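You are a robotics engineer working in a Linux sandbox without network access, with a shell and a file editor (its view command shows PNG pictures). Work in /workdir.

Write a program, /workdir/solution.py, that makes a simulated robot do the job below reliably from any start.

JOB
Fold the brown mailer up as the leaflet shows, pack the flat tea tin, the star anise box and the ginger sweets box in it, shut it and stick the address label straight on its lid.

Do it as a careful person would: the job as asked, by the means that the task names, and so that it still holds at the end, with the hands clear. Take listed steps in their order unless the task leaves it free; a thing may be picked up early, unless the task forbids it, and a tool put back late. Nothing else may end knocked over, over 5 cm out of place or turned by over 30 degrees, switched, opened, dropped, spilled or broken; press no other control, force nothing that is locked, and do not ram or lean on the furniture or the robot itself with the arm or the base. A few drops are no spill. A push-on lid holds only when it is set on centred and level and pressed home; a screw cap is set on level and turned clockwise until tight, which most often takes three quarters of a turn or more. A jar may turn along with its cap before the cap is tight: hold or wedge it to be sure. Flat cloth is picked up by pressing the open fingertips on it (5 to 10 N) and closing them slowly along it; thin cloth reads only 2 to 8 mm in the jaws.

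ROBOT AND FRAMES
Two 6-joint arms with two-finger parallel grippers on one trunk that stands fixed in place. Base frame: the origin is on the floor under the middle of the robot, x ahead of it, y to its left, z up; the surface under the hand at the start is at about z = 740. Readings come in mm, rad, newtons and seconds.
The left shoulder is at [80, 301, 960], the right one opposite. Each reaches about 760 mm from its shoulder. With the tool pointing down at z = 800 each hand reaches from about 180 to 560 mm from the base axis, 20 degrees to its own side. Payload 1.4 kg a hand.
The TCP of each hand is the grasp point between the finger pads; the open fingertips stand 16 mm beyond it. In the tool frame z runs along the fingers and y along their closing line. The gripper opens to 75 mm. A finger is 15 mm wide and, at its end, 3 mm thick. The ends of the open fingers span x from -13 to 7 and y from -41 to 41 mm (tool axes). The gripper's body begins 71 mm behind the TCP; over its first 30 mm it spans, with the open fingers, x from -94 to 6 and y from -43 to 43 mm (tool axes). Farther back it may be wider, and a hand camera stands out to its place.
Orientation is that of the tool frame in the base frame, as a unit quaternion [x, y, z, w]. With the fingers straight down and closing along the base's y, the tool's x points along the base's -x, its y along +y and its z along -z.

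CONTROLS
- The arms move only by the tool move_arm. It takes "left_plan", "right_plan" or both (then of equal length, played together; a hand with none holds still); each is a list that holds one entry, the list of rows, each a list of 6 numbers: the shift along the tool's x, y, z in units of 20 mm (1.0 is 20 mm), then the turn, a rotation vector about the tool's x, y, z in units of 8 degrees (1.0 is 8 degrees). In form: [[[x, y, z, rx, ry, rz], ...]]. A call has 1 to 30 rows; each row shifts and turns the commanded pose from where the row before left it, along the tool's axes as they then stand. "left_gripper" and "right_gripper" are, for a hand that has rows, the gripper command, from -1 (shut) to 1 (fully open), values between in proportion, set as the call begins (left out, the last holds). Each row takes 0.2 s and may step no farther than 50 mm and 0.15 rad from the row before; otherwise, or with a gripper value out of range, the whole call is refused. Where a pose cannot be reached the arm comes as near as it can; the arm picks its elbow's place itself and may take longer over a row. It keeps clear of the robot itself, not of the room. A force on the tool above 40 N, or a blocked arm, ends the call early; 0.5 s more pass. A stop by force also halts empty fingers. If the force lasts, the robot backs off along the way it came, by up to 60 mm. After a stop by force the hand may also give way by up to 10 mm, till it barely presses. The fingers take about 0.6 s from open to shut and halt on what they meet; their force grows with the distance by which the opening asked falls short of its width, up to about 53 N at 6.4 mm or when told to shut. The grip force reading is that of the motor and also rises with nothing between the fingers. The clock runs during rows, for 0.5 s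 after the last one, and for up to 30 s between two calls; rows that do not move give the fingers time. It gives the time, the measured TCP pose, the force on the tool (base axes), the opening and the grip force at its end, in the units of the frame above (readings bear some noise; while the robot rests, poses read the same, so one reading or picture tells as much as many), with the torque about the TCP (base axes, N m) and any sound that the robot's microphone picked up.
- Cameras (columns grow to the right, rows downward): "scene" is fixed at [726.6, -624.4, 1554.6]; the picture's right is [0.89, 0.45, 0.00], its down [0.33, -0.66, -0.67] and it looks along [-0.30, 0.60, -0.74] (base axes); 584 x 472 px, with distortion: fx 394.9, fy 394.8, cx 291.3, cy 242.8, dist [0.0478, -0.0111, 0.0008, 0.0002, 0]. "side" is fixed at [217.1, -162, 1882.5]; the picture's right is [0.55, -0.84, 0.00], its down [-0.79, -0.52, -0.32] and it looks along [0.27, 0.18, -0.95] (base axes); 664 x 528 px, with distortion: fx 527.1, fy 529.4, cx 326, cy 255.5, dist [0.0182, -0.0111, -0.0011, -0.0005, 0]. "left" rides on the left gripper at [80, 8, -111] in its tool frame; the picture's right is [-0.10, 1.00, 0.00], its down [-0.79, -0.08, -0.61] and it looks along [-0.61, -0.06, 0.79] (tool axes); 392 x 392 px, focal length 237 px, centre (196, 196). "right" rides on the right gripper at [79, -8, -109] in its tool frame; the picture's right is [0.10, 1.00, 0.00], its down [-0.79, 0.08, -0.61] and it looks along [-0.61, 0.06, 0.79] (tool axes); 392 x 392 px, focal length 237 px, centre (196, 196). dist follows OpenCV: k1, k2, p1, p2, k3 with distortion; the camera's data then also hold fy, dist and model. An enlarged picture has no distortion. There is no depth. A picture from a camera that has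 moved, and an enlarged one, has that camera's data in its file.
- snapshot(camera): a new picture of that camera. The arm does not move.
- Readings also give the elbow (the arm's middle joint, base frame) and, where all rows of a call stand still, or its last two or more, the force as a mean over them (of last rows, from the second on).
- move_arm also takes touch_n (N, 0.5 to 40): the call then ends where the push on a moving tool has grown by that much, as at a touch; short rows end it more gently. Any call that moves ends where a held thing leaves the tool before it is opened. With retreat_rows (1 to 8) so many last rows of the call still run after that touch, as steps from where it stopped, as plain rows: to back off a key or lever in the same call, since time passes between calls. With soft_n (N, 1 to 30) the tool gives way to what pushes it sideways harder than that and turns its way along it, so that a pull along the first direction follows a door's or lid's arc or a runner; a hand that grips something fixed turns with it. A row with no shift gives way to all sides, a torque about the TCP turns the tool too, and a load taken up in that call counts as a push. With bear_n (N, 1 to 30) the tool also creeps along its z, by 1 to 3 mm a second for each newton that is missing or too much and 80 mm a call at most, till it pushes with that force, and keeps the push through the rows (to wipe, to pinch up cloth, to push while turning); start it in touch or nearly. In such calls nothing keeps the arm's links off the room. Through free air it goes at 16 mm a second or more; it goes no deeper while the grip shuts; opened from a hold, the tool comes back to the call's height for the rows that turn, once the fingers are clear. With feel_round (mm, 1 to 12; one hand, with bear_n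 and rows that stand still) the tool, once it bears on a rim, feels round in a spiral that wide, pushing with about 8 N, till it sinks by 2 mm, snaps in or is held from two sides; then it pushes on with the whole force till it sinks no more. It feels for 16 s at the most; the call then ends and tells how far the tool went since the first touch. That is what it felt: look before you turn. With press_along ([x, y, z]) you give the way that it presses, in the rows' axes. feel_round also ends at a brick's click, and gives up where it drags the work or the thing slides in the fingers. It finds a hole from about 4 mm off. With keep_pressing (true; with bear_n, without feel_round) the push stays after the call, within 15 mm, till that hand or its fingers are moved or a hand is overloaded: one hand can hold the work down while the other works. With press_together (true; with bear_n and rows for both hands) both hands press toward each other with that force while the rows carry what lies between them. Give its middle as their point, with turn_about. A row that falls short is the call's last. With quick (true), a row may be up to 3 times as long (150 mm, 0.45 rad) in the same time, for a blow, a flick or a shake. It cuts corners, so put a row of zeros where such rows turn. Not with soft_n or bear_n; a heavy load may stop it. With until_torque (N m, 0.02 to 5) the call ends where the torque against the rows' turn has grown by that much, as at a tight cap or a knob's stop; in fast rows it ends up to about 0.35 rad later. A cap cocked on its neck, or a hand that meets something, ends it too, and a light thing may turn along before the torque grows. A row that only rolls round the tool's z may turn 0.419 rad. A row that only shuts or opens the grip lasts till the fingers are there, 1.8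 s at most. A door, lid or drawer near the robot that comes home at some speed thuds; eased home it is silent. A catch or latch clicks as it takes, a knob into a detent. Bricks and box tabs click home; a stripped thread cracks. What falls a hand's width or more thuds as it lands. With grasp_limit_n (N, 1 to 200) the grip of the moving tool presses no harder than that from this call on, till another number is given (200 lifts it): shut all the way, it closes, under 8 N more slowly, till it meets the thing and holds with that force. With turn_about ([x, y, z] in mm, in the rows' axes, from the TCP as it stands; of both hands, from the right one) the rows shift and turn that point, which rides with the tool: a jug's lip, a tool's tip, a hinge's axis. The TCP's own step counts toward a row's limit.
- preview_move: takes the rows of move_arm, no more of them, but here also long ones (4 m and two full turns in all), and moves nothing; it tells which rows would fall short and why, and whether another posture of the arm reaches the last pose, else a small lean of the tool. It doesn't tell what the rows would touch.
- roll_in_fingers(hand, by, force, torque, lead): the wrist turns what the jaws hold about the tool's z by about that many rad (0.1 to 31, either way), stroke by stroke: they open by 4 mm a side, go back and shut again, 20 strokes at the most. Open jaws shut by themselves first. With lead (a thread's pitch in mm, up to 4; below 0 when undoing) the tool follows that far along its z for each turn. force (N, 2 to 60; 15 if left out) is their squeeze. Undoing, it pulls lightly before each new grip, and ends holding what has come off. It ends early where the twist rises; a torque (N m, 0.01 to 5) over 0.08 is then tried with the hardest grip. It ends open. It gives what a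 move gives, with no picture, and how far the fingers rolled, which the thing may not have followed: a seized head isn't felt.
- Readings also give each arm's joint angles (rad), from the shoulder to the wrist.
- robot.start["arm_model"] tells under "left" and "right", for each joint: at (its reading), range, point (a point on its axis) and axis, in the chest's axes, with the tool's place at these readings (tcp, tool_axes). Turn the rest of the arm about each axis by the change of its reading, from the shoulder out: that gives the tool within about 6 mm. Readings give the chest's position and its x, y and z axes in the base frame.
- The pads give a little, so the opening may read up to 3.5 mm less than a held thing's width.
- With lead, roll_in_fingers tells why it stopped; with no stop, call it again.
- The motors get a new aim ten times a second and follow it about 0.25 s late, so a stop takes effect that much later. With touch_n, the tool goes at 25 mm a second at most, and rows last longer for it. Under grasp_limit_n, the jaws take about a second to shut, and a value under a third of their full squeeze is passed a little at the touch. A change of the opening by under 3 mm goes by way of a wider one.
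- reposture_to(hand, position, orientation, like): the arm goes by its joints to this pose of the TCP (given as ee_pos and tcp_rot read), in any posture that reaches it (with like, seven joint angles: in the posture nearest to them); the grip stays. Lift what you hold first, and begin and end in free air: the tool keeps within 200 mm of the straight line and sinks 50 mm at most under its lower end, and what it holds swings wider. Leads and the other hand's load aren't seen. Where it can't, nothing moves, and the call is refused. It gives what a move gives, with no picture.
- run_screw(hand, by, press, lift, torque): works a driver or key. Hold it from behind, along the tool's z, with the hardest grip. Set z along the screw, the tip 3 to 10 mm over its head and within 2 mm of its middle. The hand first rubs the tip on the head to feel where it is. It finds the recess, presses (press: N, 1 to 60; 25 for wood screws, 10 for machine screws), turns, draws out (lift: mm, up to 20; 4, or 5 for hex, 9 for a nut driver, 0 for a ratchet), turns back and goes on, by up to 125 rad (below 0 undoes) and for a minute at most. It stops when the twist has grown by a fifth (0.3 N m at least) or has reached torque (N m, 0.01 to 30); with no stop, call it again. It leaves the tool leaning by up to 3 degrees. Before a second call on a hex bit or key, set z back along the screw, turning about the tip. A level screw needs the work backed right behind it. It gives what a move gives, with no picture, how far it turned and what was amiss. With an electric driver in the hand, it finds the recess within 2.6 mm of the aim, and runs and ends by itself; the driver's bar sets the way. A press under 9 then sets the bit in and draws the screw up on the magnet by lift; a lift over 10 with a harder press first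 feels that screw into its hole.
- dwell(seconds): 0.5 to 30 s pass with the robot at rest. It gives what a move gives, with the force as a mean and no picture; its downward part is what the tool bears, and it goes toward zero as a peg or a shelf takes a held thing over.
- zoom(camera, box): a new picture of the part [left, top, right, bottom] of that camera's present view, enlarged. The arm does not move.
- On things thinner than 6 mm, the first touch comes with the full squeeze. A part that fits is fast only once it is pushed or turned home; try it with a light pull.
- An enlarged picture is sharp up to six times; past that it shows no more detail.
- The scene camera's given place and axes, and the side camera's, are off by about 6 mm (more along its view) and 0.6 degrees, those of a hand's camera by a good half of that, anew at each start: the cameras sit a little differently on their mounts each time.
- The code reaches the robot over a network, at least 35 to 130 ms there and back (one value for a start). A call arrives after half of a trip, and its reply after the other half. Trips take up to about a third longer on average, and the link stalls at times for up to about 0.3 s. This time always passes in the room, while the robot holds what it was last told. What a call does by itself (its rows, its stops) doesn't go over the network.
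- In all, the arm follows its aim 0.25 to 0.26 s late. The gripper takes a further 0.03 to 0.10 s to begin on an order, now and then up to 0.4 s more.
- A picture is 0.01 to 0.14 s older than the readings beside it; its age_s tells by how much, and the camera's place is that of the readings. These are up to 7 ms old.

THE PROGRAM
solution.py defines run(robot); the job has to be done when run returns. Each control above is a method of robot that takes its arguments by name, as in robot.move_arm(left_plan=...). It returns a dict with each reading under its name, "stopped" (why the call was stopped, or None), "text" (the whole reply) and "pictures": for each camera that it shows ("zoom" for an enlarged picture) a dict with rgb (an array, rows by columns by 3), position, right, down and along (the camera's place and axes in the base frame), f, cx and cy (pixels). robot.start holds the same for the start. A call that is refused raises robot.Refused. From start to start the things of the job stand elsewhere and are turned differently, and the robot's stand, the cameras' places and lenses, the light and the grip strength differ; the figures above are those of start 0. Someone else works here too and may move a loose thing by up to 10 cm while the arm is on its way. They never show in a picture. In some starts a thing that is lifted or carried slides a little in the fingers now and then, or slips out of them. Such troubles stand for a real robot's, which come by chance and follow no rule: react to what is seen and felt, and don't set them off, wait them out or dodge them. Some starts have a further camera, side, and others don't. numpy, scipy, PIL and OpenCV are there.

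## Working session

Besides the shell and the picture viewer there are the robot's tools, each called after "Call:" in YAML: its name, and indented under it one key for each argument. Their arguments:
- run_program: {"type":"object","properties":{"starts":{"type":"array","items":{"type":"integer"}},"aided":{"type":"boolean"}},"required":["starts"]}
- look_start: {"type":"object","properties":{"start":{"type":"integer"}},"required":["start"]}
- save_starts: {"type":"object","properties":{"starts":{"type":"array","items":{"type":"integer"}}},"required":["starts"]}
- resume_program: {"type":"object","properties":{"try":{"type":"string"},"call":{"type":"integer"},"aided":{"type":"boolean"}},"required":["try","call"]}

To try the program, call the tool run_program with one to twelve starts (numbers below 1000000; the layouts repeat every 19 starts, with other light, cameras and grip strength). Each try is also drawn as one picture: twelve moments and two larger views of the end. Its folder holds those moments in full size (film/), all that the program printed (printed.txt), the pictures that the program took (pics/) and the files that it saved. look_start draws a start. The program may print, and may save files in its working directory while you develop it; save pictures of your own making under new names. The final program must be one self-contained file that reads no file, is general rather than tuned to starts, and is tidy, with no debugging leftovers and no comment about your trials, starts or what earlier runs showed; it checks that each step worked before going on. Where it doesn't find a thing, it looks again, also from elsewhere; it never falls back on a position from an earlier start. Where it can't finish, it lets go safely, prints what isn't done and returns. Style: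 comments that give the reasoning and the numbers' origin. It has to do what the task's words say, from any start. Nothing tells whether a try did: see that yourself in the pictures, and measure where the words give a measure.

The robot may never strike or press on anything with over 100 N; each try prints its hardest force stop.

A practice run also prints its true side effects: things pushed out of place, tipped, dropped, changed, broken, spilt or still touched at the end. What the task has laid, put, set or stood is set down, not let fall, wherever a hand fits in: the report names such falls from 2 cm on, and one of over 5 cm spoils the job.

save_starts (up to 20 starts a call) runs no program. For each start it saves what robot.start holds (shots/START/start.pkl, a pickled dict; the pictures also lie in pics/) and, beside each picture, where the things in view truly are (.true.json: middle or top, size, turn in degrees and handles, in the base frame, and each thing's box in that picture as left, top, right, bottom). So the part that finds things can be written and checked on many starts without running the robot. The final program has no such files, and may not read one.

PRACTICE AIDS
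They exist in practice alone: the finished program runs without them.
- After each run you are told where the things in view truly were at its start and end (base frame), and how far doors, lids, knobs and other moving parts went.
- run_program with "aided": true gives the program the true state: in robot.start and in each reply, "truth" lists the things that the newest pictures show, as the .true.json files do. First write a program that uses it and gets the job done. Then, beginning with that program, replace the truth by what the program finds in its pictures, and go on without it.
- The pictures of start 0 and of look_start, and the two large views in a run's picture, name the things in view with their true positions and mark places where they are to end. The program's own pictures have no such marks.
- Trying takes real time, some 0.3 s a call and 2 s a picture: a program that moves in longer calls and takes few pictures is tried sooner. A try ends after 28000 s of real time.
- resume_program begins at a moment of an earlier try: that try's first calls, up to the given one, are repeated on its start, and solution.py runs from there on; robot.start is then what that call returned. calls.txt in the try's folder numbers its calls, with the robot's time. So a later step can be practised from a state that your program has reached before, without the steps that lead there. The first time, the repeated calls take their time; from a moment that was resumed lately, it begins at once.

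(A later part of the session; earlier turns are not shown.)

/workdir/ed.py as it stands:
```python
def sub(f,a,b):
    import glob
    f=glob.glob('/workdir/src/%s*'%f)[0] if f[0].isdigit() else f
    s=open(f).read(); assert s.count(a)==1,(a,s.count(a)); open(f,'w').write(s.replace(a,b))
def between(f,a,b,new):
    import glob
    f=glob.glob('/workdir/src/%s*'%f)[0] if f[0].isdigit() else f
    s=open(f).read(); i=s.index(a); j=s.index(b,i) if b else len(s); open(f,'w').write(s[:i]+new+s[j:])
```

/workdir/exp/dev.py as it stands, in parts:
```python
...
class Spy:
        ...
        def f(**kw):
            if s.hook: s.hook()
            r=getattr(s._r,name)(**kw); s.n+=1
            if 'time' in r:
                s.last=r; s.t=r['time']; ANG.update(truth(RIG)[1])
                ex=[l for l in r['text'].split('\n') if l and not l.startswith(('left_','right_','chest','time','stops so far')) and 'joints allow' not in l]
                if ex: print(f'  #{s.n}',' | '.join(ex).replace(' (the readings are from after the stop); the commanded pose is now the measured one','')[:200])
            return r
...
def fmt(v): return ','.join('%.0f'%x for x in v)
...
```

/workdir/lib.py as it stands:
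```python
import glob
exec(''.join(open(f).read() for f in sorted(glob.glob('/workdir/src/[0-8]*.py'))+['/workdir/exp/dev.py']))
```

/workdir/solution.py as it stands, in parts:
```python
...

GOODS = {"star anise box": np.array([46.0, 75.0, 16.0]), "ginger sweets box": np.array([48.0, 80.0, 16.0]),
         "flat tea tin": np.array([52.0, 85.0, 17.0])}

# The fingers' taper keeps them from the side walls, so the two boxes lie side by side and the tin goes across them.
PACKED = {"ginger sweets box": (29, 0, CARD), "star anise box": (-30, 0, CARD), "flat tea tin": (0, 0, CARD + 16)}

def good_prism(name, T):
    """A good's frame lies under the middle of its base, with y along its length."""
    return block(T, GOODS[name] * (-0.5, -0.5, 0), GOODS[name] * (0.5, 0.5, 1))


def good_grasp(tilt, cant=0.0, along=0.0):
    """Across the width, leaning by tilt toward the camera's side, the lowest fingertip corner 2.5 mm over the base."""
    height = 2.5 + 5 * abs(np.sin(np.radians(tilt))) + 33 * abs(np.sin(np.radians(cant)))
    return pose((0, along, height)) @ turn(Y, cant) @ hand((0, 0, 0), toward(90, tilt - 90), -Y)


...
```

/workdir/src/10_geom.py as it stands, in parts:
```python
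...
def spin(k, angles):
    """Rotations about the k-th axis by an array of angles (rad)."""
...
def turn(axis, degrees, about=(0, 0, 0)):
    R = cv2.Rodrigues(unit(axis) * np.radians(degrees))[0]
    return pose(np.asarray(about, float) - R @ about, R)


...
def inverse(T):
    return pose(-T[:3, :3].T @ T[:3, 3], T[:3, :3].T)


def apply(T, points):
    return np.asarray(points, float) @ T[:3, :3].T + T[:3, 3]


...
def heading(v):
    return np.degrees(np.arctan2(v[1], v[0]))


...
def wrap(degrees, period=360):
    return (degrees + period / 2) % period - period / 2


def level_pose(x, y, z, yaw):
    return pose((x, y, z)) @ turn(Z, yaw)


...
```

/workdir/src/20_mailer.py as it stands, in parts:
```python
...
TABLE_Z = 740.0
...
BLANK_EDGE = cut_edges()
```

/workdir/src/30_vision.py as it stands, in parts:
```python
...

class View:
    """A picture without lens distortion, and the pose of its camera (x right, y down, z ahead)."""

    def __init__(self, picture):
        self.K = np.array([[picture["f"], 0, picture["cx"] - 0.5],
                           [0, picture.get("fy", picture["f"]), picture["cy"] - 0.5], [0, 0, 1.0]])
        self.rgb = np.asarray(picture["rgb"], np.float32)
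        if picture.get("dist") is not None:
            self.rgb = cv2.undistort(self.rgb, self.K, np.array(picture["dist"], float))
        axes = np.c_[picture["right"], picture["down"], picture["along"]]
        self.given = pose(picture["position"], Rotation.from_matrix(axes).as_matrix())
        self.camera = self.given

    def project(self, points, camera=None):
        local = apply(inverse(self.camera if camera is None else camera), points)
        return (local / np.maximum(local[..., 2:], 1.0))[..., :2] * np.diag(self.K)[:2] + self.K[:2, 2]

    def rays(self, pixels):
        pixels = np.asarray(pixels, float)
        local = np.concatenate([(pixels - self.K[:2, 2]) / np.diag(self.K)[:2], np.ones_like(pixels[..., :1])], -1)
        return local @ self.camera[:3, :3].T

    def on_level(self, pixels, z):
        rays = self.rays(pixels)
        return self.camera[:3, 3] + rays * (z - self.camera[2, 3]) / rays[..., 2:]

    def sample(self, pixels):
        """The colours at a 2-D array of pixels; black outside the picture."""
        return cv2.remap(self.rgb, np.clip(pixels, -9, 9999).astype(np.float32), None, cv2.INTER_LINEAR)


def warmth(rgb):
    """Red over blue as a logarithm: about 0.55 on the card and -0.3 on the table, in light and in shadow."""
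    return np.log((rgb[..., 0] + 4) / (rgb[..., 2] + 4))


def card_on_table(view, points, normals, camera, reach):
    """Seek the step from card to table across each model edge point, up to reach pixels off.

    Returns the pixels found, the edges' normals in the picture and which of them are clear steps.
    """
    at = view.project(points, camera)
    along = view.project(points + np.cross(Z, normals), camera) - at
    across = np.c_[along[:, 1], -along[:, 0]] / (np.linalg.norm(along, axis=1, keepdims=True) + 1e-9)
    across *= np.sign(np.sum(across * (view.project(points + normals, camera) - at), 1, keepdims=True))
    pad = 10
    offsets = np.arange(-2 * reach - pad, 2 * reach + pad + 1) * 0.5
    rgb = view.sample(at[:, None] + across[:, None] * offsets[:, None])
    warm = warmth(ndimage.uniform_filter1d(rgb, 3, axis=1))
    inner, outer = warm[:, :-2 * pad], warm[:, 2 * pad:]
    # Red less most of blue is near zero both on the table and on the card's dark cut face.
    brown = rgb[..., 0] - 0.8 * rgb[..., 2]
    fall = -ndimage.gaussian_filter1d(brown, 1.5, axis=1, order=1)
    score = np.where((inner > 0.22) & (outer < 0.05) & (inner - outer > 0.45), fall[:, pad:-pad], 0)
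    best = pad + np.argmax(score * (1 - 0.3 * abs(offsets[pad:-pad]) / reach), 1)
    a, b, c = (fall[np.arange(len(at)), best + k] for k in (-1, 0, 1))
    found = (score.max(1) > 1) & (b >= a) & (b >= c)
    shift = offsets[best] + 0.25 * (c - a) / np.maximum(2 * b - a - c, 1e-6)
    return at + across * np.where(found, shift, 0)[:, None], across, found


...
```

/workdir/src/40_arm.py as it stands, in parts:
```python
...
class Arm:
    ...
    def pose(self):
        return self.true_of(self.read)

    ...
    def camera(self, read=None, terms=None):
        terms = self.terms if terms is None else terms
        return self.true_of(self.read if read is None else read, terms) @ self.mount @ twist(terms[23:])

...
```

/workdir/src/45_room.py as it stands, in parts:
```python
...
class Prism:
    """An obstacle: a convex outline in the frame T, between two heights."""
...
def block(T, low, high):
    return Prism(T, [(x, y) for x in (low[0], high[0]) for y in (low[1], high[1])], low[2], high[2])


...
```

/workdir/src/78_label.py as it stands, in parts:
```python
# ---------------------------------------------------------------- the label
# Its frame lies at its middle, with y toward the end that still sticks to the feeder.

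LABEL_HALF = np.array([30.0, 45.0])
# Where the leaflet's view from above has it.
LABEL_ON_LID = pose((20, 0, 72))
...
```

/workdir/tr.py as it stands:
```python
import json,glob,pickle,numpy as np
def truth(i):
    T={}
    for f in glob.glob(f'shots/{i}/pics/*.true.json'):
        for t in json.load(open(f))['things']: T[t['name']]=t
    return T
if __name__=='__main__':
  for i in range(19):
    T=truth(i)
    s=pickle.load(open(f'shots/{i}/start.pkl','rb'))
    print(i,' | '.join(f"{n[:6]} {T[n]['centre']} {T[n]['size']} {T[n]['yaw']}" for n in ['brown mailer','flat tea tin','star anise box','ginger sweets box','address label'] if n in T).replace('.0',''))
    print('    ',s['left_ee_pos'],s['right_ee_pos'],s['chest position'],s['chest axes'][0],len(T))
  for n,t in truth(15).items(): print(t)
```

View /workdir/v/a.png

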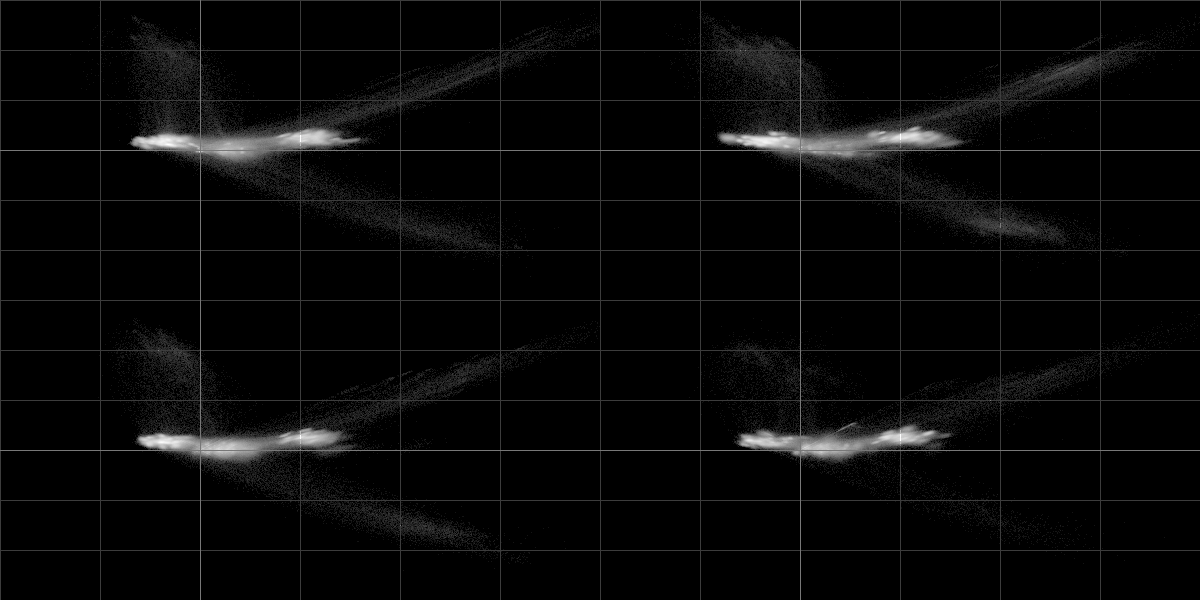

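```bash
cd /workdir; python3 - <<'E'
from ed import *
between('30','class View:','def card_on_table','''class View:
    """A picture without lens distortion, and the pose of its camera (x right, y down, z ahead)."""

    def __init__(self, picture, gains=1.0):
        self.K = np.array([[picture["f"], 0, picture["cx"] - 0.5],
                           [0, picture.get("fy", picture["f"]), picture["cy"] - 0.5], [0, 0, 1.0]])
        self.rgb = np.asarray(np.multiply(picture["rgb"], gains), np.float32)
        if picture.get("dist") is not None:
            self.rgb = cv2.undistort(self.rgb, self.K, np.array(picture["dist"], float))
        self.tones = tones(cv2.GaussianBlur(self.rgb, (0, 0), 0.7))
        axes = np.c_[picture["right"], picture["down"], picture["along"]]
        self.given = pose(picture["position"], Rotation.from_matrix(axes).as_matrix())
        self.camera = self.given

    def project(self, points, camera=None):
        M = (self.K @ inverse(self.camera if camera is None else camera)[:3]).astype(np.float32)
        u, v, w = M[:, :3] @ np.asarray(points, np.float32).reshape(-1, 3).T + M[:, 3:]
        return np.where(w > 1, np.array([u, v]) / np.maximum(w, 1), -999).T.reshape(np.shape(points)[:-1] + (2,))

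    def rays(self, pixels):
        pixels = np.asarray(pixels, float)
        local = np.concatenate([(pixels - self.K[:2, 2]) / np.diag(self.K)[:2], np.ones_like(pixels[..., :1])], -1)
        return local @ self.camera[:3, :3].T / np.linalg.norm(local, axis=-1, keepdims=True)

    def sample(self, pixels):
        """The colours at a 2-D array of pixels; black outside the picture."""
        return cv2.remap(self.rgb, np.clip(pixels, -9, 9999).astype(np.float32), None, cv2.INTER_LINEAR)

    def tones_at(self, pixels):
        """Brightness, warmth and tint at a 2-D array of pixels; not a number where the picture doesn't show them."""
        return np.moveaxis(cv2.remap(self.tones, np.clip(pixels, -9, 9999).astype(np.float32), None, cv2.INTER_LINEAR,
                                     borderValue=3 * [np.nan]), -1, 0)

    def hide(self, middles, radii):
        """Blot out what these balls cover."""
        rows, columns = self.rgb.shape[:2]
        rays = self.rays(np.stack(np.meshgrid(np.arange(1.5, columns + 2, 4), np.arange(1.5, rows + 2, 4)), -1))
        away = middles - self.camera[:3, 3]
        tangents = np.sum(away ** 2, 1) - radii ** 2
        # The balls round a hand's own camera are left out.
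        covered = (rays @ away[tangents > 1600].T > np.sqrt(tangents[tangents > 1600])).any(-1)
        covered = ndimage.binary_dilation(covered)
        self.tones[np.kron(covered, np.ones((4, 4), bool))[:rows, :columns]] = np.nan


def tones(rgb):
    """Brightness, warmth (red over blue) and tint (green over the other two) as logarithms.

    A shadow changes only the first, and a camera's cast adds the same to all things.
    """
    r, g, b = np.moveaxis(np.log(rgb + 4), -1, 0)
    return np.stack([(r + g + b) / 3, r - b, g - (r + b) / 2], -1)


def ramp(value, none, full):
    return np.clip((value - none) / (full - none), 0, 1)


''')
sub('30','warm = warmth(ndimage.uniform_filter1d(rgb, 3, axis=1))','warm = tones(ndimage.uniform_filter1d(rgb, 3, axis=1))[..., 1]')
sub('30','(inner > 0.22) & (outer < 0.05) & (inner - outer > 0.45)','(inner > 0.22) & (outer < 0.1) & (inner - outer > 0.5)')
sub('30','M = (self.K @ inverse(self.camera if camera is None else camera)[:3]).astype(np.float32)\n        u, v, w = M[:, :3] @ np.asarray(points, np.float32).reshape(-1, 3).T','M = self.K @ inverse(self.camera if camera is None else camera)[:3]\n        u, v, w = M[:, :3] @ np.reshape(points, (-1, 3)).T')
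between('65','GOODS = {',"# The fingers' taper",'')
between('65','def good_prism','def good_grasp','')
between('78','# Its frame lies','# Where the leaflet','\n')
E
cat > src/35_things.py <<'E'


# ---------------------------------------------------------------- finding things by their outlines

class Look:
    """How a thing shows: points on its upper rim, their outward normals, how deep its sides go, and a test of
    the tones just inside and just outside the rim. The thing's frame lies on the table."""

    def __init__(self, points, normals, depth, test, size, period=360):
        self.points, self.normals, self.depth, self.test = points, normals, depth, test
        self.size, self.period = size, period
        self.per_mm = np.degrees(1 / np.linalg.norm(points[:, :2], axis=1).mean())

    def match(self, view, spots, yaw, widths, z=TABLE_Z, stride=1):
        """For each spot, the share of the rim that passes the test when sampled these widths to either side."""
        R = spin(2, np.radians(yaw))
        rim, normals = self.points[::stride] @ R.T + np.c_[spots, np.full(len(spots), z)][:, None], self.normals[::stride] @ R.T
        # A side that faces the camera is part of the thing's outline down to its foot.
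        rim[..., 2] -= self.depth * (np.sum((view.camera[:3, 3] - rim) * normals, -1) > 0)
        return np.mean([np.nan_to_num(self.test(*(view.tones_at(view.project(rim + s * w * normals)) for s in (-1, 1)))).mean(1)
                        for w in widths], 0)

    def refine(self, views, x, y, yaw, z=TABLE_Z):
        """Climb to the best match. Returns its pose, and the share of the rim that each view shows there."""
        around = np.array([(i, j) for i in range(-2, 3) for j in range(-2, 3)])
        for step in np.geomspace(self.size / 3, 0.3, 7):
            widths = max(2.5 * step, 3) * np.array([0.3, 0.65, 1])
            spots, yaws = (x, y) + step * around, yaw + step * self.per_mm * np.arange(-2, 3)
            shares = np.array([[self.match(view, spots, a, widths, z, 1 + len(self.points) // 120) for a in yaws] for view in views])
            i, j = np.unravel_index(shares.sum(0).argmax(), shares.shape[1:])
            (x, y), yaw = spots[j], yaws[i]
        return level_pose(x, y, z, yaw), shares[:, i, j]

    def seek(self, views, low, high, yaws=None, z=TABLE_Z):
        """Search a stretch of the table, and refine the three likeliest places."""
        spots = np.stack(np.meshgrid(*(np.arange(a, b + 1, self.size) for a, b in zip(low, high))), -1).reshape(-1, 2)
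        yaws = np.arange(*(yaws or (0, self.period)), self.size * self.per_mm)
        stride = 1 + len(self.points) // 50
        shares = np.array([sum(self.match(view, spots, a, [0.7 * self.size], z, stride) for view in views) for a in yaws])
        found = []
        for _ in range(3):
            i, j = np.unravel_index(shares.argmax(), shares.shape)
            found.append(self.refine(views, *spots[j], yaws[i], z))
            shares[np.ix_(abs(wrap(yaws - yaws[i], self.period)) < 40, np.linalg.norm(spots - spots[j], axis=1) < 3 * self.size)] = 0
        return max(found, key=lambda f: f[1].sum())


def rectangle(width, length, T, spacing=6.0):
    """Points along a rectangle that lies round the origin of T, and their outward normals."""
    sides = [(s * a / 2 * n + t * b * np.cross(Z, n), s * n) for n, a, b in ((X, width, length), (Y, length, width))
             for s in (1, -1) for t in np.linspace(-0.42, 0.42, int(b / spacing))]
    points, normals = map(np.array, zip(*sides))
    return apply(T, points), normals @ T[:3, :3].T


def card_edge(inner, outer):
    return ramp(inner[1] - outer[1], 0.3, 0.65) * ramp(abs(inner[2] - 0.06), 0.2, 0.12)


def label_edge(inner, outer):
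    return ramp(inner[0] - outer[0], 0.1, 0.7) * ramp(abs(inner[1] - 0.13), 0.3, 0.2) * ramp(np.hypot(outer[1], 2 * outer[2]), 0.5, 0.35)


def leaflet_edge(inner, outer):
    return ramp(inner[1] - outer[1], 0.08, 0.22) * ramp(inner[1], 0.42, 0.32) * ramp(inner[0] - outer[0], -0.1, 0.25)


def colour_edge(warmth, tint):
    """A test for the rim of a thing whose colour lies this far from grey."""
    colour = np.array([warmth, 2.5 * tint])

    def strength(t):
        along, across = (np.tensordot(v, [t[1] - 0.13, 2.5 * t[2]], 1) / (colour @ colour) for v in (colour, colour[::-1] * (1, -1)))
        return ramp(along - 1.2 * abs(across), 0.25, 0.65)

    return lambda inner, outer: np.maximum(strength(inner) - strength(outer), 0)


# Width, length and height. A good's frame lies under the middle of its base, with y along its length.
GOODS = {"star anise box": np.array([46.0, 75.0, 16.0]), "ginger sweets box": np.array([48.0, 80.0, 16.0]),
         "flat tea tin": np.array([52.0, 85.0, 17.0])}
GOOD_COLOURS = {"star anise box": (0.95, -0.38), "ginger sweets box": (1.25, 0.4), "flat tea tin": (-0.3, 0.47)}
# The label's frame lies at its middle, with y toward the end that still sticks to the feeder.
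LABEL_SIZE, LABEL_ON_FEEDER = (60.0, 90.0), pose(75 * Z)
# The leaflet's frame lies at the middle of its lower edge, with y toward its back.
LEAFLET_SHEET = turn(X, 61) @ pose(151 * Y)

LOOKS = {"blank": Look(*BLANK_EDGE, 0, card_edge, 22),
         "feeder": Look(*rectangle(*LABEL_SIZE, LABEL_ON_FEEDER), 0, label_edge, 10),
         "leaflet": Look(*rectangle(420, 302, LEAFLET_SHEET, 15), 0, leaflet_edge, 20),
         **{name: Look(*rectangle(w, n, pose(h * Z)), h, colour_edge(*GOOD_COLOURS[name]), 9, 180) for name, (w, n, h) in GOODS.items()}}
E
cat >> src/45_room.py <<'E'


def obstacle(name, T):
    if name == "feeder":
        return block(T, (-56, -22, 0), (56, 94, 74))
    if name == "leaflet":
        # The easel is a triangle seen from its side.
        return Prism(T @ pose(axes=np.c_[Y, Z, X]), [(-8, 0), (146, 275), (240, 0)], -215, 215)
    return block(T, GOODS[name] * (-0.5, -0.5, 0), GOODS[name] * (0.5, 0.5, 1))
E
cat > /tmp/t.py <<'E'
exec(open('lib.py').read())
from tr import truth as tt
import sys
for i in range(int(sys.argv[1]),19,2):
    st=pickle.load(open(f'shots/{i}/start.pkl','rb')); T=tt(i); V=[View(st['pictures'][c]) for c in('scene','side')]
    s=f'{i}'
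    for n,tn,lo,hi,yw in[('blank','brown mailer',(250,-300),(650,400),None),('feeder','address label',(220,-560),(680,-80),(-160,-20)),('leaflet',None,(500,-600),(850,-50),(-135,-45))]+[(g,g,(200,-50),(820,700),None) for g in GOODS]:
        t0=time.time(); P,sh=LOOKS[n].seek(V,lo,hi,yw)
        e=np.r_[P[:2,3],heading(P[:3,0])]
        if tn: e-=[*T[tn]['centre'][:2],T[tn]['yaw']]; e[2]=wrap(e[2],LOOKS[n].period)
        s+=f' | {n[:4]} {fmt(e)} ({fmt(sh*100)})'+(f' {time.time()-t0:.1f}s' if i==0 else '')
    print(s)
E
python3 /tmp/t.py 0 > /tmp/o0 & python3 /tmp/t.py 1 >/tmp/o1; wait; sort -n /tmp/o0 /tmp/o1
```

```text
0 | blan 4,-1,-0 (0,10) 1.5s | feed 7,-2,0 (19,67) 0.5s | leaf 700,-219,-84 (12,12) 0.5s | star 4,1,1 (3,49) 3.7s | ging 5,0,2 (2,68) 3.0s | flat 21,16,-1 (34,0) 6.6s
1 | blan -8,1,-0 (0,9) | feed 4,1,0 (72,0) | leaf 593,-272,-110 (14,8) | star -6,-5,-1 (14,51) | ging -7,-4,0 (25,31) | flat -9,-6,-3 (13,41)
2 | blan -1,1,1 (1,9) | feed -4,8,-0 (54,11) | leaf 714,-268,-85 (9,5) | star -8,0,-1 (11,39) | ging -4,-1,0 (0,46) | flat -1,-6,0 (2,39)
3 | blan -5,-1,0 (3,2) | feed 4,-7,-1 (0,40) | leaf 579,-457,-72 (0,14) | star -9,-5,-0 (44,0) | ging -4,-3,0 (65,23) | flat 1,0,0 (54,31)
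4 | blan -1,4,0 (2,18) | feed 1,4,1 (6,81) | leaf 649,-294,-83 (0,33) | star -3,-0,-0 (71,0) | ging -2,-2,-1 (67,36) | flat -3,-4,0 (57,0)
5 | blan -4,4,-0 (11,0) | feed 4,-5,-0 (0,81) | leaf 602,-430,-89 (0,18) | star -3,-0,-1 (76,0) | ging -3,-0,-1 (77,16) | flat 3,-7,-0 (12,65)
6 | blan 14,-19,-1 (17,0) | feed 13,-15,-0 (86,19) | leaf 670,-439,-101 (23,0) | star -1,-7,1 (0,53) | ging -1,-3,0 (0,67) | flat -3,-7,-2 (5,46)
7 | blan -13,6,0 (11,0) | feed -10,10,1 (91,6) | leaf 720,-267,-96 (21,0) | star -2,-18,-88 (12,44) | ging 3,-0,-0 (1,42) | flat 6,9,0 (1,35)
8 | blan -1,0,1 (5,0) | feed 0,1,0 (45,1) | leaf 709,-424,-96 (7,2) | star -1,-2,1 (62,11) | ging -2,-2,-0 (57,3) | flat 1,0,-1 (47,22)
9 | blan -15,16,-1 (0,8) | feed 6,-2,-0 (81,5) | leaf 769,-390,-91 (17,0) | star -12,-13,90 (19,38) | ging -10,6,0 (0,42) | flat -5,3,1 (1,45)
10 | blan -4,-4,0 (0,17) | feed -3,-10,-1 (9,44) | leaf 499,-357,-130 (2,0) | star -1,-7,1 (0,57) | ging -1,-7,0 (3,52) | flat 1,-6,1 (6,58)
11 | blan 5,1,-0 (0,21) | feed 1,7,0 (78,0) | leaf 662,-321,-88 (25,0) | star 1,-4,0 (0,65) | ging 3,-0,-0 (2,78) | flat 6,-4,1 (8,46)
12 | blan -2,8,0 (6,6) | feed -2,10,0 (39,78) | leaf 652,-221,-87 (0,15) | star 0,8,-1 (67,0) | ging -2,7,-0 (61,48) | flat -1,5,0 (49,25)
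13 | blan 5,-4,-0 (10,5) | feed -9,20,-1 (3,37) | leaf 599,-290,-109 (9,0) | star 5,-8,-3 (61,24) | ging 5,-6,-2 (70,2) | flat -4,6,-0 (12,50)
14 | blan 5,2,-1 (8,2) | feed 4,4,-0 (88,3) | leaf 694,-366,-104 (21,4) | star 0,5,-1 (7,61) | ging -1,6,-2 (6,47) | flat 1,5,-1 (1,45)
15 | blan -11,-4,-0 (12,0) | feed -14,-8,-0 (54,1) | leaf 662,-175,-90 (3,0) | star -8,-7,-0 (71,3) | ging -10,-8,0 (68,1) | flat -9,-8,-2 (60,0)
16 | blan -3,-3,1 (0,18) | feed 13,-4,0 (72,13) | leaf 673,-579,-78 (23,0) | star -8,-7,-0 (1,83) | ging -4,-1,-0 (7,58) | flat -4,-6,1 (4,60)
17 | blan 22,43,-1 (2,0) | feed -0,-6,1 (0,55) | leaf 633,-380,-98 (0,10) | star 22,28,1 (41,2) | ging 24,25,-1 (38,0) | flat 25,26,-2 (37,0)
18 | blan -9,-3,-0 (15,0) | feed -7,-2,-0 (87,1) | leaf 706,-161,-91 (23,0) | star 3,-3,1 (0,76) | ging -8,4,2 (53,15) | flat 6,-1,0 (0,46)
```

```bash
cd /workdir; for r in 019 020 021 022 029 033 034 035 036 037 038 041 043; do echo "--- $r"; sed -n '/^def run(robot)/,$p' runs/${r}_start5/solution.py | cut -c1-260; done; for r in 022 029; do cut -c1-170 runs/${r}_start5/printed.txt; done
```

```text
--- 019
def run(robot):
    rig=begin(robot,J); rig.aided_start(); mark(rig,'calibrated')
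    rig.drag(level_pose(400,20,740,-85)); rig.look(); mark(rig,'placed')
--- 020
def run(robot):
    rig=begin(robot,J); PEEK.add('swept')
    rig.lift_wing('left'); mark(rig,'wing')
    rig.start_front('left'); mark(rig,'front started')
    rig.fold_back('left'); mark(rig,'back')
    rig.fold_front('left'); mark(rig,'end')
--- 021
def run(robot):
    rig=begin(robot,J); PEEK.add('swept'); rig.true_things()
    rig.set_aside('ginger sweets box',[np.array([420,560])]); rig.look(); mark(rig,'aside')
    rig.lift_wing('left'); mark(rig,'wing')
    rig.start_front('left'); mark(rig,'front started')
    rig.fold_back('left'); mark(rig,'back')
    rig.fold_front('left'); mark(rig,'end')
--- 022
def run(robot):
    rig=begin(robot,J); PEEK.update(['swept','under']); rig.true_things()
    rig.start_front('left'); mark(rig,'front started')
    rig.fold_back('left'); mark(rig,'back')
    rig.fold_front('left'); mark(rig,'end')
--- 029
def run(robot):
    rig=begin(robot,J); rig.true_things(); QUIET.update(['under','path'])
    rig.push_front('left',149); rig.push_back('left',149); mark(rig,'walls')
    for h in SIDES:
        rig.park(h); rig.grip_front(OTHER[h]); rig.look()
        for w in('back','front'): rig.push_ear(h,w,138)
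    mark(rig,'ears'); rig.start_sides('left'); mark(rig,'tilted')
    rig.park('left'); rig.grip_front('right'); rig.look(); rig.raise_side('left'); peek(rig); mark(rig,'curled')
    rig.push_back('left',94); mark(rig,'erect')
    rig.roll_liner('left'); peek(rig)
    mark(rig,'end')
--- 033
def run(robot):
    rig=begin(robot,J); h='left'; T=rig.arms[h].pose
    for n in (8,15,25,34):
        rig.set_opening(h,16); tab(rig,'open'); rig.go(h,T); rig.set_opening(h,0,grasp_limit_n=n); tab(rig,'pinch %d'%n)
        for f,dz in ((.5,3),(1,6),(1,12)):
            ok=rig.go(h,pressing(h,pose(-dz*Z)@T,-f*n*Z),step=4); tab(rig,'down')
            if not ok: break
        rig.go(h,rig.arms[h].pose)
    rig.set_opening(h,50); mark(rig,'end')
--- 034
def run(robot):
    rig=begin(robot,J); rig.look(); QUIET.update(['under','path'])
    rig.set_opening('left',0,grasp_limit_n=200); rig.holding['left']=None
    rig.let_go('right'); rig.look()
    rig.flare_wing('right'); mark(rig,'flared')
    rig.raise_side('right'); mark(rig,'raised')
    rig.roll_liner('right'); mark(rig,'rolled'); rig.park('left','right'); peek(rig); peek(rig,cams=[c for c in rig.fixed if c=='side'])
    mark(rig,'end')
--- 035
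def run(robot):
    rig=begin(robot,J); rig.look({'left wall':90,'left rim':80,'left liner':100}); QUIET.update(['under'])
    rig.set_opening('left',0,grasp_limit_n=200); rig.holding['left']=None
    rig.let_go('right'); rig.park('right'); rig.look()
    rig.carry('left',level_pose(410,100,740,-88))
    rig.raise_side('right'); mark(rig,'raised')
    rig.roll_liner('right'); mark(rig,'rolled'); rig.park('left','right'); peek(rig); peek(rig,cams=[c for c in rig.fixed if c=='side'])
    mark(rig,'end')
--- 036
def run(robot):
    rig=begin(robot,J); rig.look({'left wall':90,'left rim':80,'left liner':100}); QUIET.update(['under'])
    rig.set_opening('left',0,grasp_limit_n=200); rig.holding['left']=None
    rig.let_go('right'); rig.park('right'); rig.look()
    rig.carry('left',level_pose(410,100,740,-88))
    rig.raise_side('right'); mark(rig,'raised')
    rig.roll_liner('right'); mark(rig,'rolled'); rig.park('left','right'); peek(rig); peek(rig,cams=[c for c in rig.fixed if c=='side'])
    mark(rig,'end')
--- 037
def run(robot):
    rig=begin(robot,J); rig.look(); QUIET.update(['under'])
    rig.roll_liner('right'); mark(rig,'rolled'); rig.park('left','right'); peek(rig); peek(rig,cams=[c for c in rig.fixed if c=='side'])
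    mark(rig,'end')
--- 038
def run(robot):
    rig=begin(robot,J); rig.look(); QUIET.update(['under'])
    for n in PACKED: rig.pack(n); rig.look(); print(n,apply(inverse(rig.place)@rig.goods[n],(0,0,0)),heading((inverse(rig.place)@rig.goods[n])[:3,0]))
    rig.park('left'); peek(rig,cams=[c for c in rig.fixed if c=='side'])
    mark(rig,'end')
--- 041
def run(robot):
    rig=begin(robot,J); rig.look({'left wing':0}); QUIET.update(['under'])
    rig.grip_front('right',(30,45),lean=45); rig.look()
    rig.push_wing('left',138,7); rig.park('right'); rig.look(); mark(rig,'wings'); PEEK.add('swept')
    rig.bend_flap('left'); mark(rig,'bent')
    rig.squeeze_flap('left'); peek(rig,(0,40,150)); mark(rig,'squeezed')
    rig.shut_lid('left'); peek(rig)
    mark(rig,'end')
--- 043
def run(robot):
    rig=begin(robot,J); rig.look(); QUIET.update(['under']); PEEK.add('swept')
    rig.bend_flap('right'); rig.park('right'); rig.look(); mark(rig,'bent')
    if not DRY and ANG['flap']<40: return
    rig.tuck('left'); peek(rig)
    mark(rig,'end')
    -76/35/90 -78/32/90 -72/21/105 -69/10/90 -69/10/75 -69/10/60 -86/21/45 -86/21/60
#90 under: box 391,29,742 y-88 |l tip -132,197,3 err 0,-0,1 F -2,2,-0
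#93 swept: box 369,28,787 y-89 tilt50 back=9 front=50 Lwing=26 lid=5 |l tip -123,68,222 err -2,1,-2 F -1,2,-3
#96 == front started t=233: box 389,28,757 y-89 tilt15 back=-0 front=15 Lwall=1 Lwing=13 lid=0
    -69/10/105 -69/10/90 WHY -69/10/105 room 23 | table 4@-8,-80 | lid 2@1,-16 | flap 2@2,-6 | left wing 9@80,-111
    l fold the flap cost max 3.4 at 0, mean 2.1
#99 under: Rwall=1 |l tip -63,250,-53 err -1,-0,2 F -2,-4,5
#100 look: box 391,28,748 y-89 tilt6 front=21
    -69/10/105 -69/10/90 -83/10/75 -86/21/60 -94/32/60
#103 under: box 392,29,741 y-89 back=7 lid=5 |l tip -67,255,28 err -1,-0,1 F -2,-3,2
#106 swept: box 395,28,741 y-91 back=109 lid=7 |l tip -64,-7,186 err -1,0,-0 F -2,7,-1
#107 look: back=47 lid=1
    -83/10/75 -86/21/75 -94/32/75
#113 under: Rwall=-0 |l tip -64,202,136 err -2,-2,0 F -2,10,-2
#116 swept: back=115 lid=13 RBear=-2 |l tip -62,-98,119 err 2,2,4 F -1,1,2
#118 look: lid=1
#119 == back t=299:
    r hold the floor down cost max 3.5 at 0, mean 3.5
    -33/66/-120 -45/54/-135 WHY -33/66/-120 room 28 | table 1@4,14 | slab 8@-80,-80 | front 0@2,-6
    l fold the front cost max 3.9 at 0, mean 0.9
#126 under: back=78 Lwall=0 |l tip -69,-126,3 err 1,-1,1 F 1,-1,1
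#128 swept: box 396,28,741 y-92 front=103 LBear=-1 |l tip -66,-46,58 err 1,-11,-6 F -1,-5,-2
#129 look: front=50
    0/66/-90 0/54/-90
#135 under: box 397,29,741 y-91 |l tip -69,-107,41 err 1,-1,0 F 0,-1,2
#137 swept: box 404,31,741 y-95 back=76 front=132 |l tip -66,-15,41 err 1,2,4 F -2,-4,5
#139 look: front=77
#140 == end t=357: box 404,31,741 y-95 back=76 front=77 LBear=-1 Lwing=12 lid=1 RBear=-1
#146 swept: box 407,32,741 y-96 front=141 LFear=-6 RFear=-7 |l tip 5,-15,36 err 4,6,13 F -2,-10,14
#148 look: box 408,33,741 y-96 front=86 LFear=-5 RFear=-5
#156 swept: front=84 LBear=-3 Lwing=6 lid=18 RBear=-8 |l tip -57,-50,68 err 8,4,12 F -2,6,4
#158 look: box 407,33,742 y-96 back=84 front=82 Lwing=9 lid=6 RBear=-1
#159 == walls t=425:
#164 look: back=81 front=90
#167 swept: box 407,33,741 y-95 back=74 LBear=143 |l tip -59,38,38 err 0,-2,0 F -2,-2,2
#169 look: LBear=84
#172 swept: box 411,31,742 y-96 LFear=149 |l tip -58,-31,29 err 0,1,-1 F -1,-1,-2
#174 look: LFear=88
#180 look: box 409,31,742 y-96
#183 swept: box 407,32,742 y-96 back=68 front=91 RBear=148 |r tip 59,46,42 err 3,0,-2 F 3,-2,1
#185 look: box 407,33,742 y-96 RBear=87
#188 swept: box 414,33,742 y-95 back=69 front=89 RFear=150 |r tip 58,-31,28 err 0,3,-2 F -0,4,-2
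#190 look: box 413,33,742 y-95 RFear=89
#191 == ears t=557:
    l hold the front wall cost max 1.6 at 2, mean 1.4
#199 look: box 413,30,742 y-95 Lwall=14 lid=5 Rwall=14
#200 == tilted t=579:
#206 look: box 414,30,742 y-95
#210 swept: LBear=93 LFear=90 Lliner=81 Lrim=40 Lwall=90 |l tip -42,-11,49 err 8,2,5 F 1,-1,6
#212 look: box 415,30,741 y-95 LBear=84 LFear=88 Lliner=47 Lrim=28 Lwall=49
#214 == curled t=625:
#217 swept: box 414,30,744 y-95 tilt3 back=89 flap=-1 front=92 Lwing=-5 lid=10 |l tip -61,35,196 err 0,5,-0 F -2,7,1
#218 look: box 414,30,742 y-95 back=84 front=90 Lwing=2 lid=6
#219 == erect t=643:
#222 roll: LBear=89 Lliner=65 Lrim=41 Lwall=85 |l tip -74,-10,64 err 2,6,3 F -2,0,3 op 52.2
#223 roll: Lliner=75 Lrim=49 Lwall=84 |l tip -78,-12,54 err 4,4,3 F -2,-3,2 op 52.2
#224 roll: Lliner=83 Lwall=85 |l tip -80,-12,50 err 6,4,2 F -3,-4,3 op 52.4
#225 swept: Lliner=85 Lwall=88 |l tip -75,-12,47 err 1,0,1 F -1,-4,4 op 42.6
#226 swept: back=83 LBear=90 LFear=90 Lliner=93 Lrim=55 Lwall=90 |l tip -80,-10,39 err 0,2,2 F -0,-1,4 op 32.6
#227 swept: Lliner=105 |l tip -84,-11,33 err 1,2,1 F -1,-1,3 op 24.5
#228 swept: Lliner=116 |l tip -88,-10,30 err 1,2,1 F 2,4,-0 op 16.1
#229 swept: Lliner=120 Lrim=60 |l tip -90,-10,29 err -1,2,0 F 0,1,2 op 8.7
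#231 look: box 416,32,743 y-95 tilt1 LBear=85 LFear=89 Lliner=72 Lrim=33 Lwall=67
#233 == end t=668: box 416,32,743 y-95 tilt1 back=83 flap=-1 front=89 LBear=84 LFear=88 Lliner=73 Lrim=34 Lwall=65 Lwing=2 lid=6 RBear=86 RFear=88 Rrim=1 Rwall=13
```

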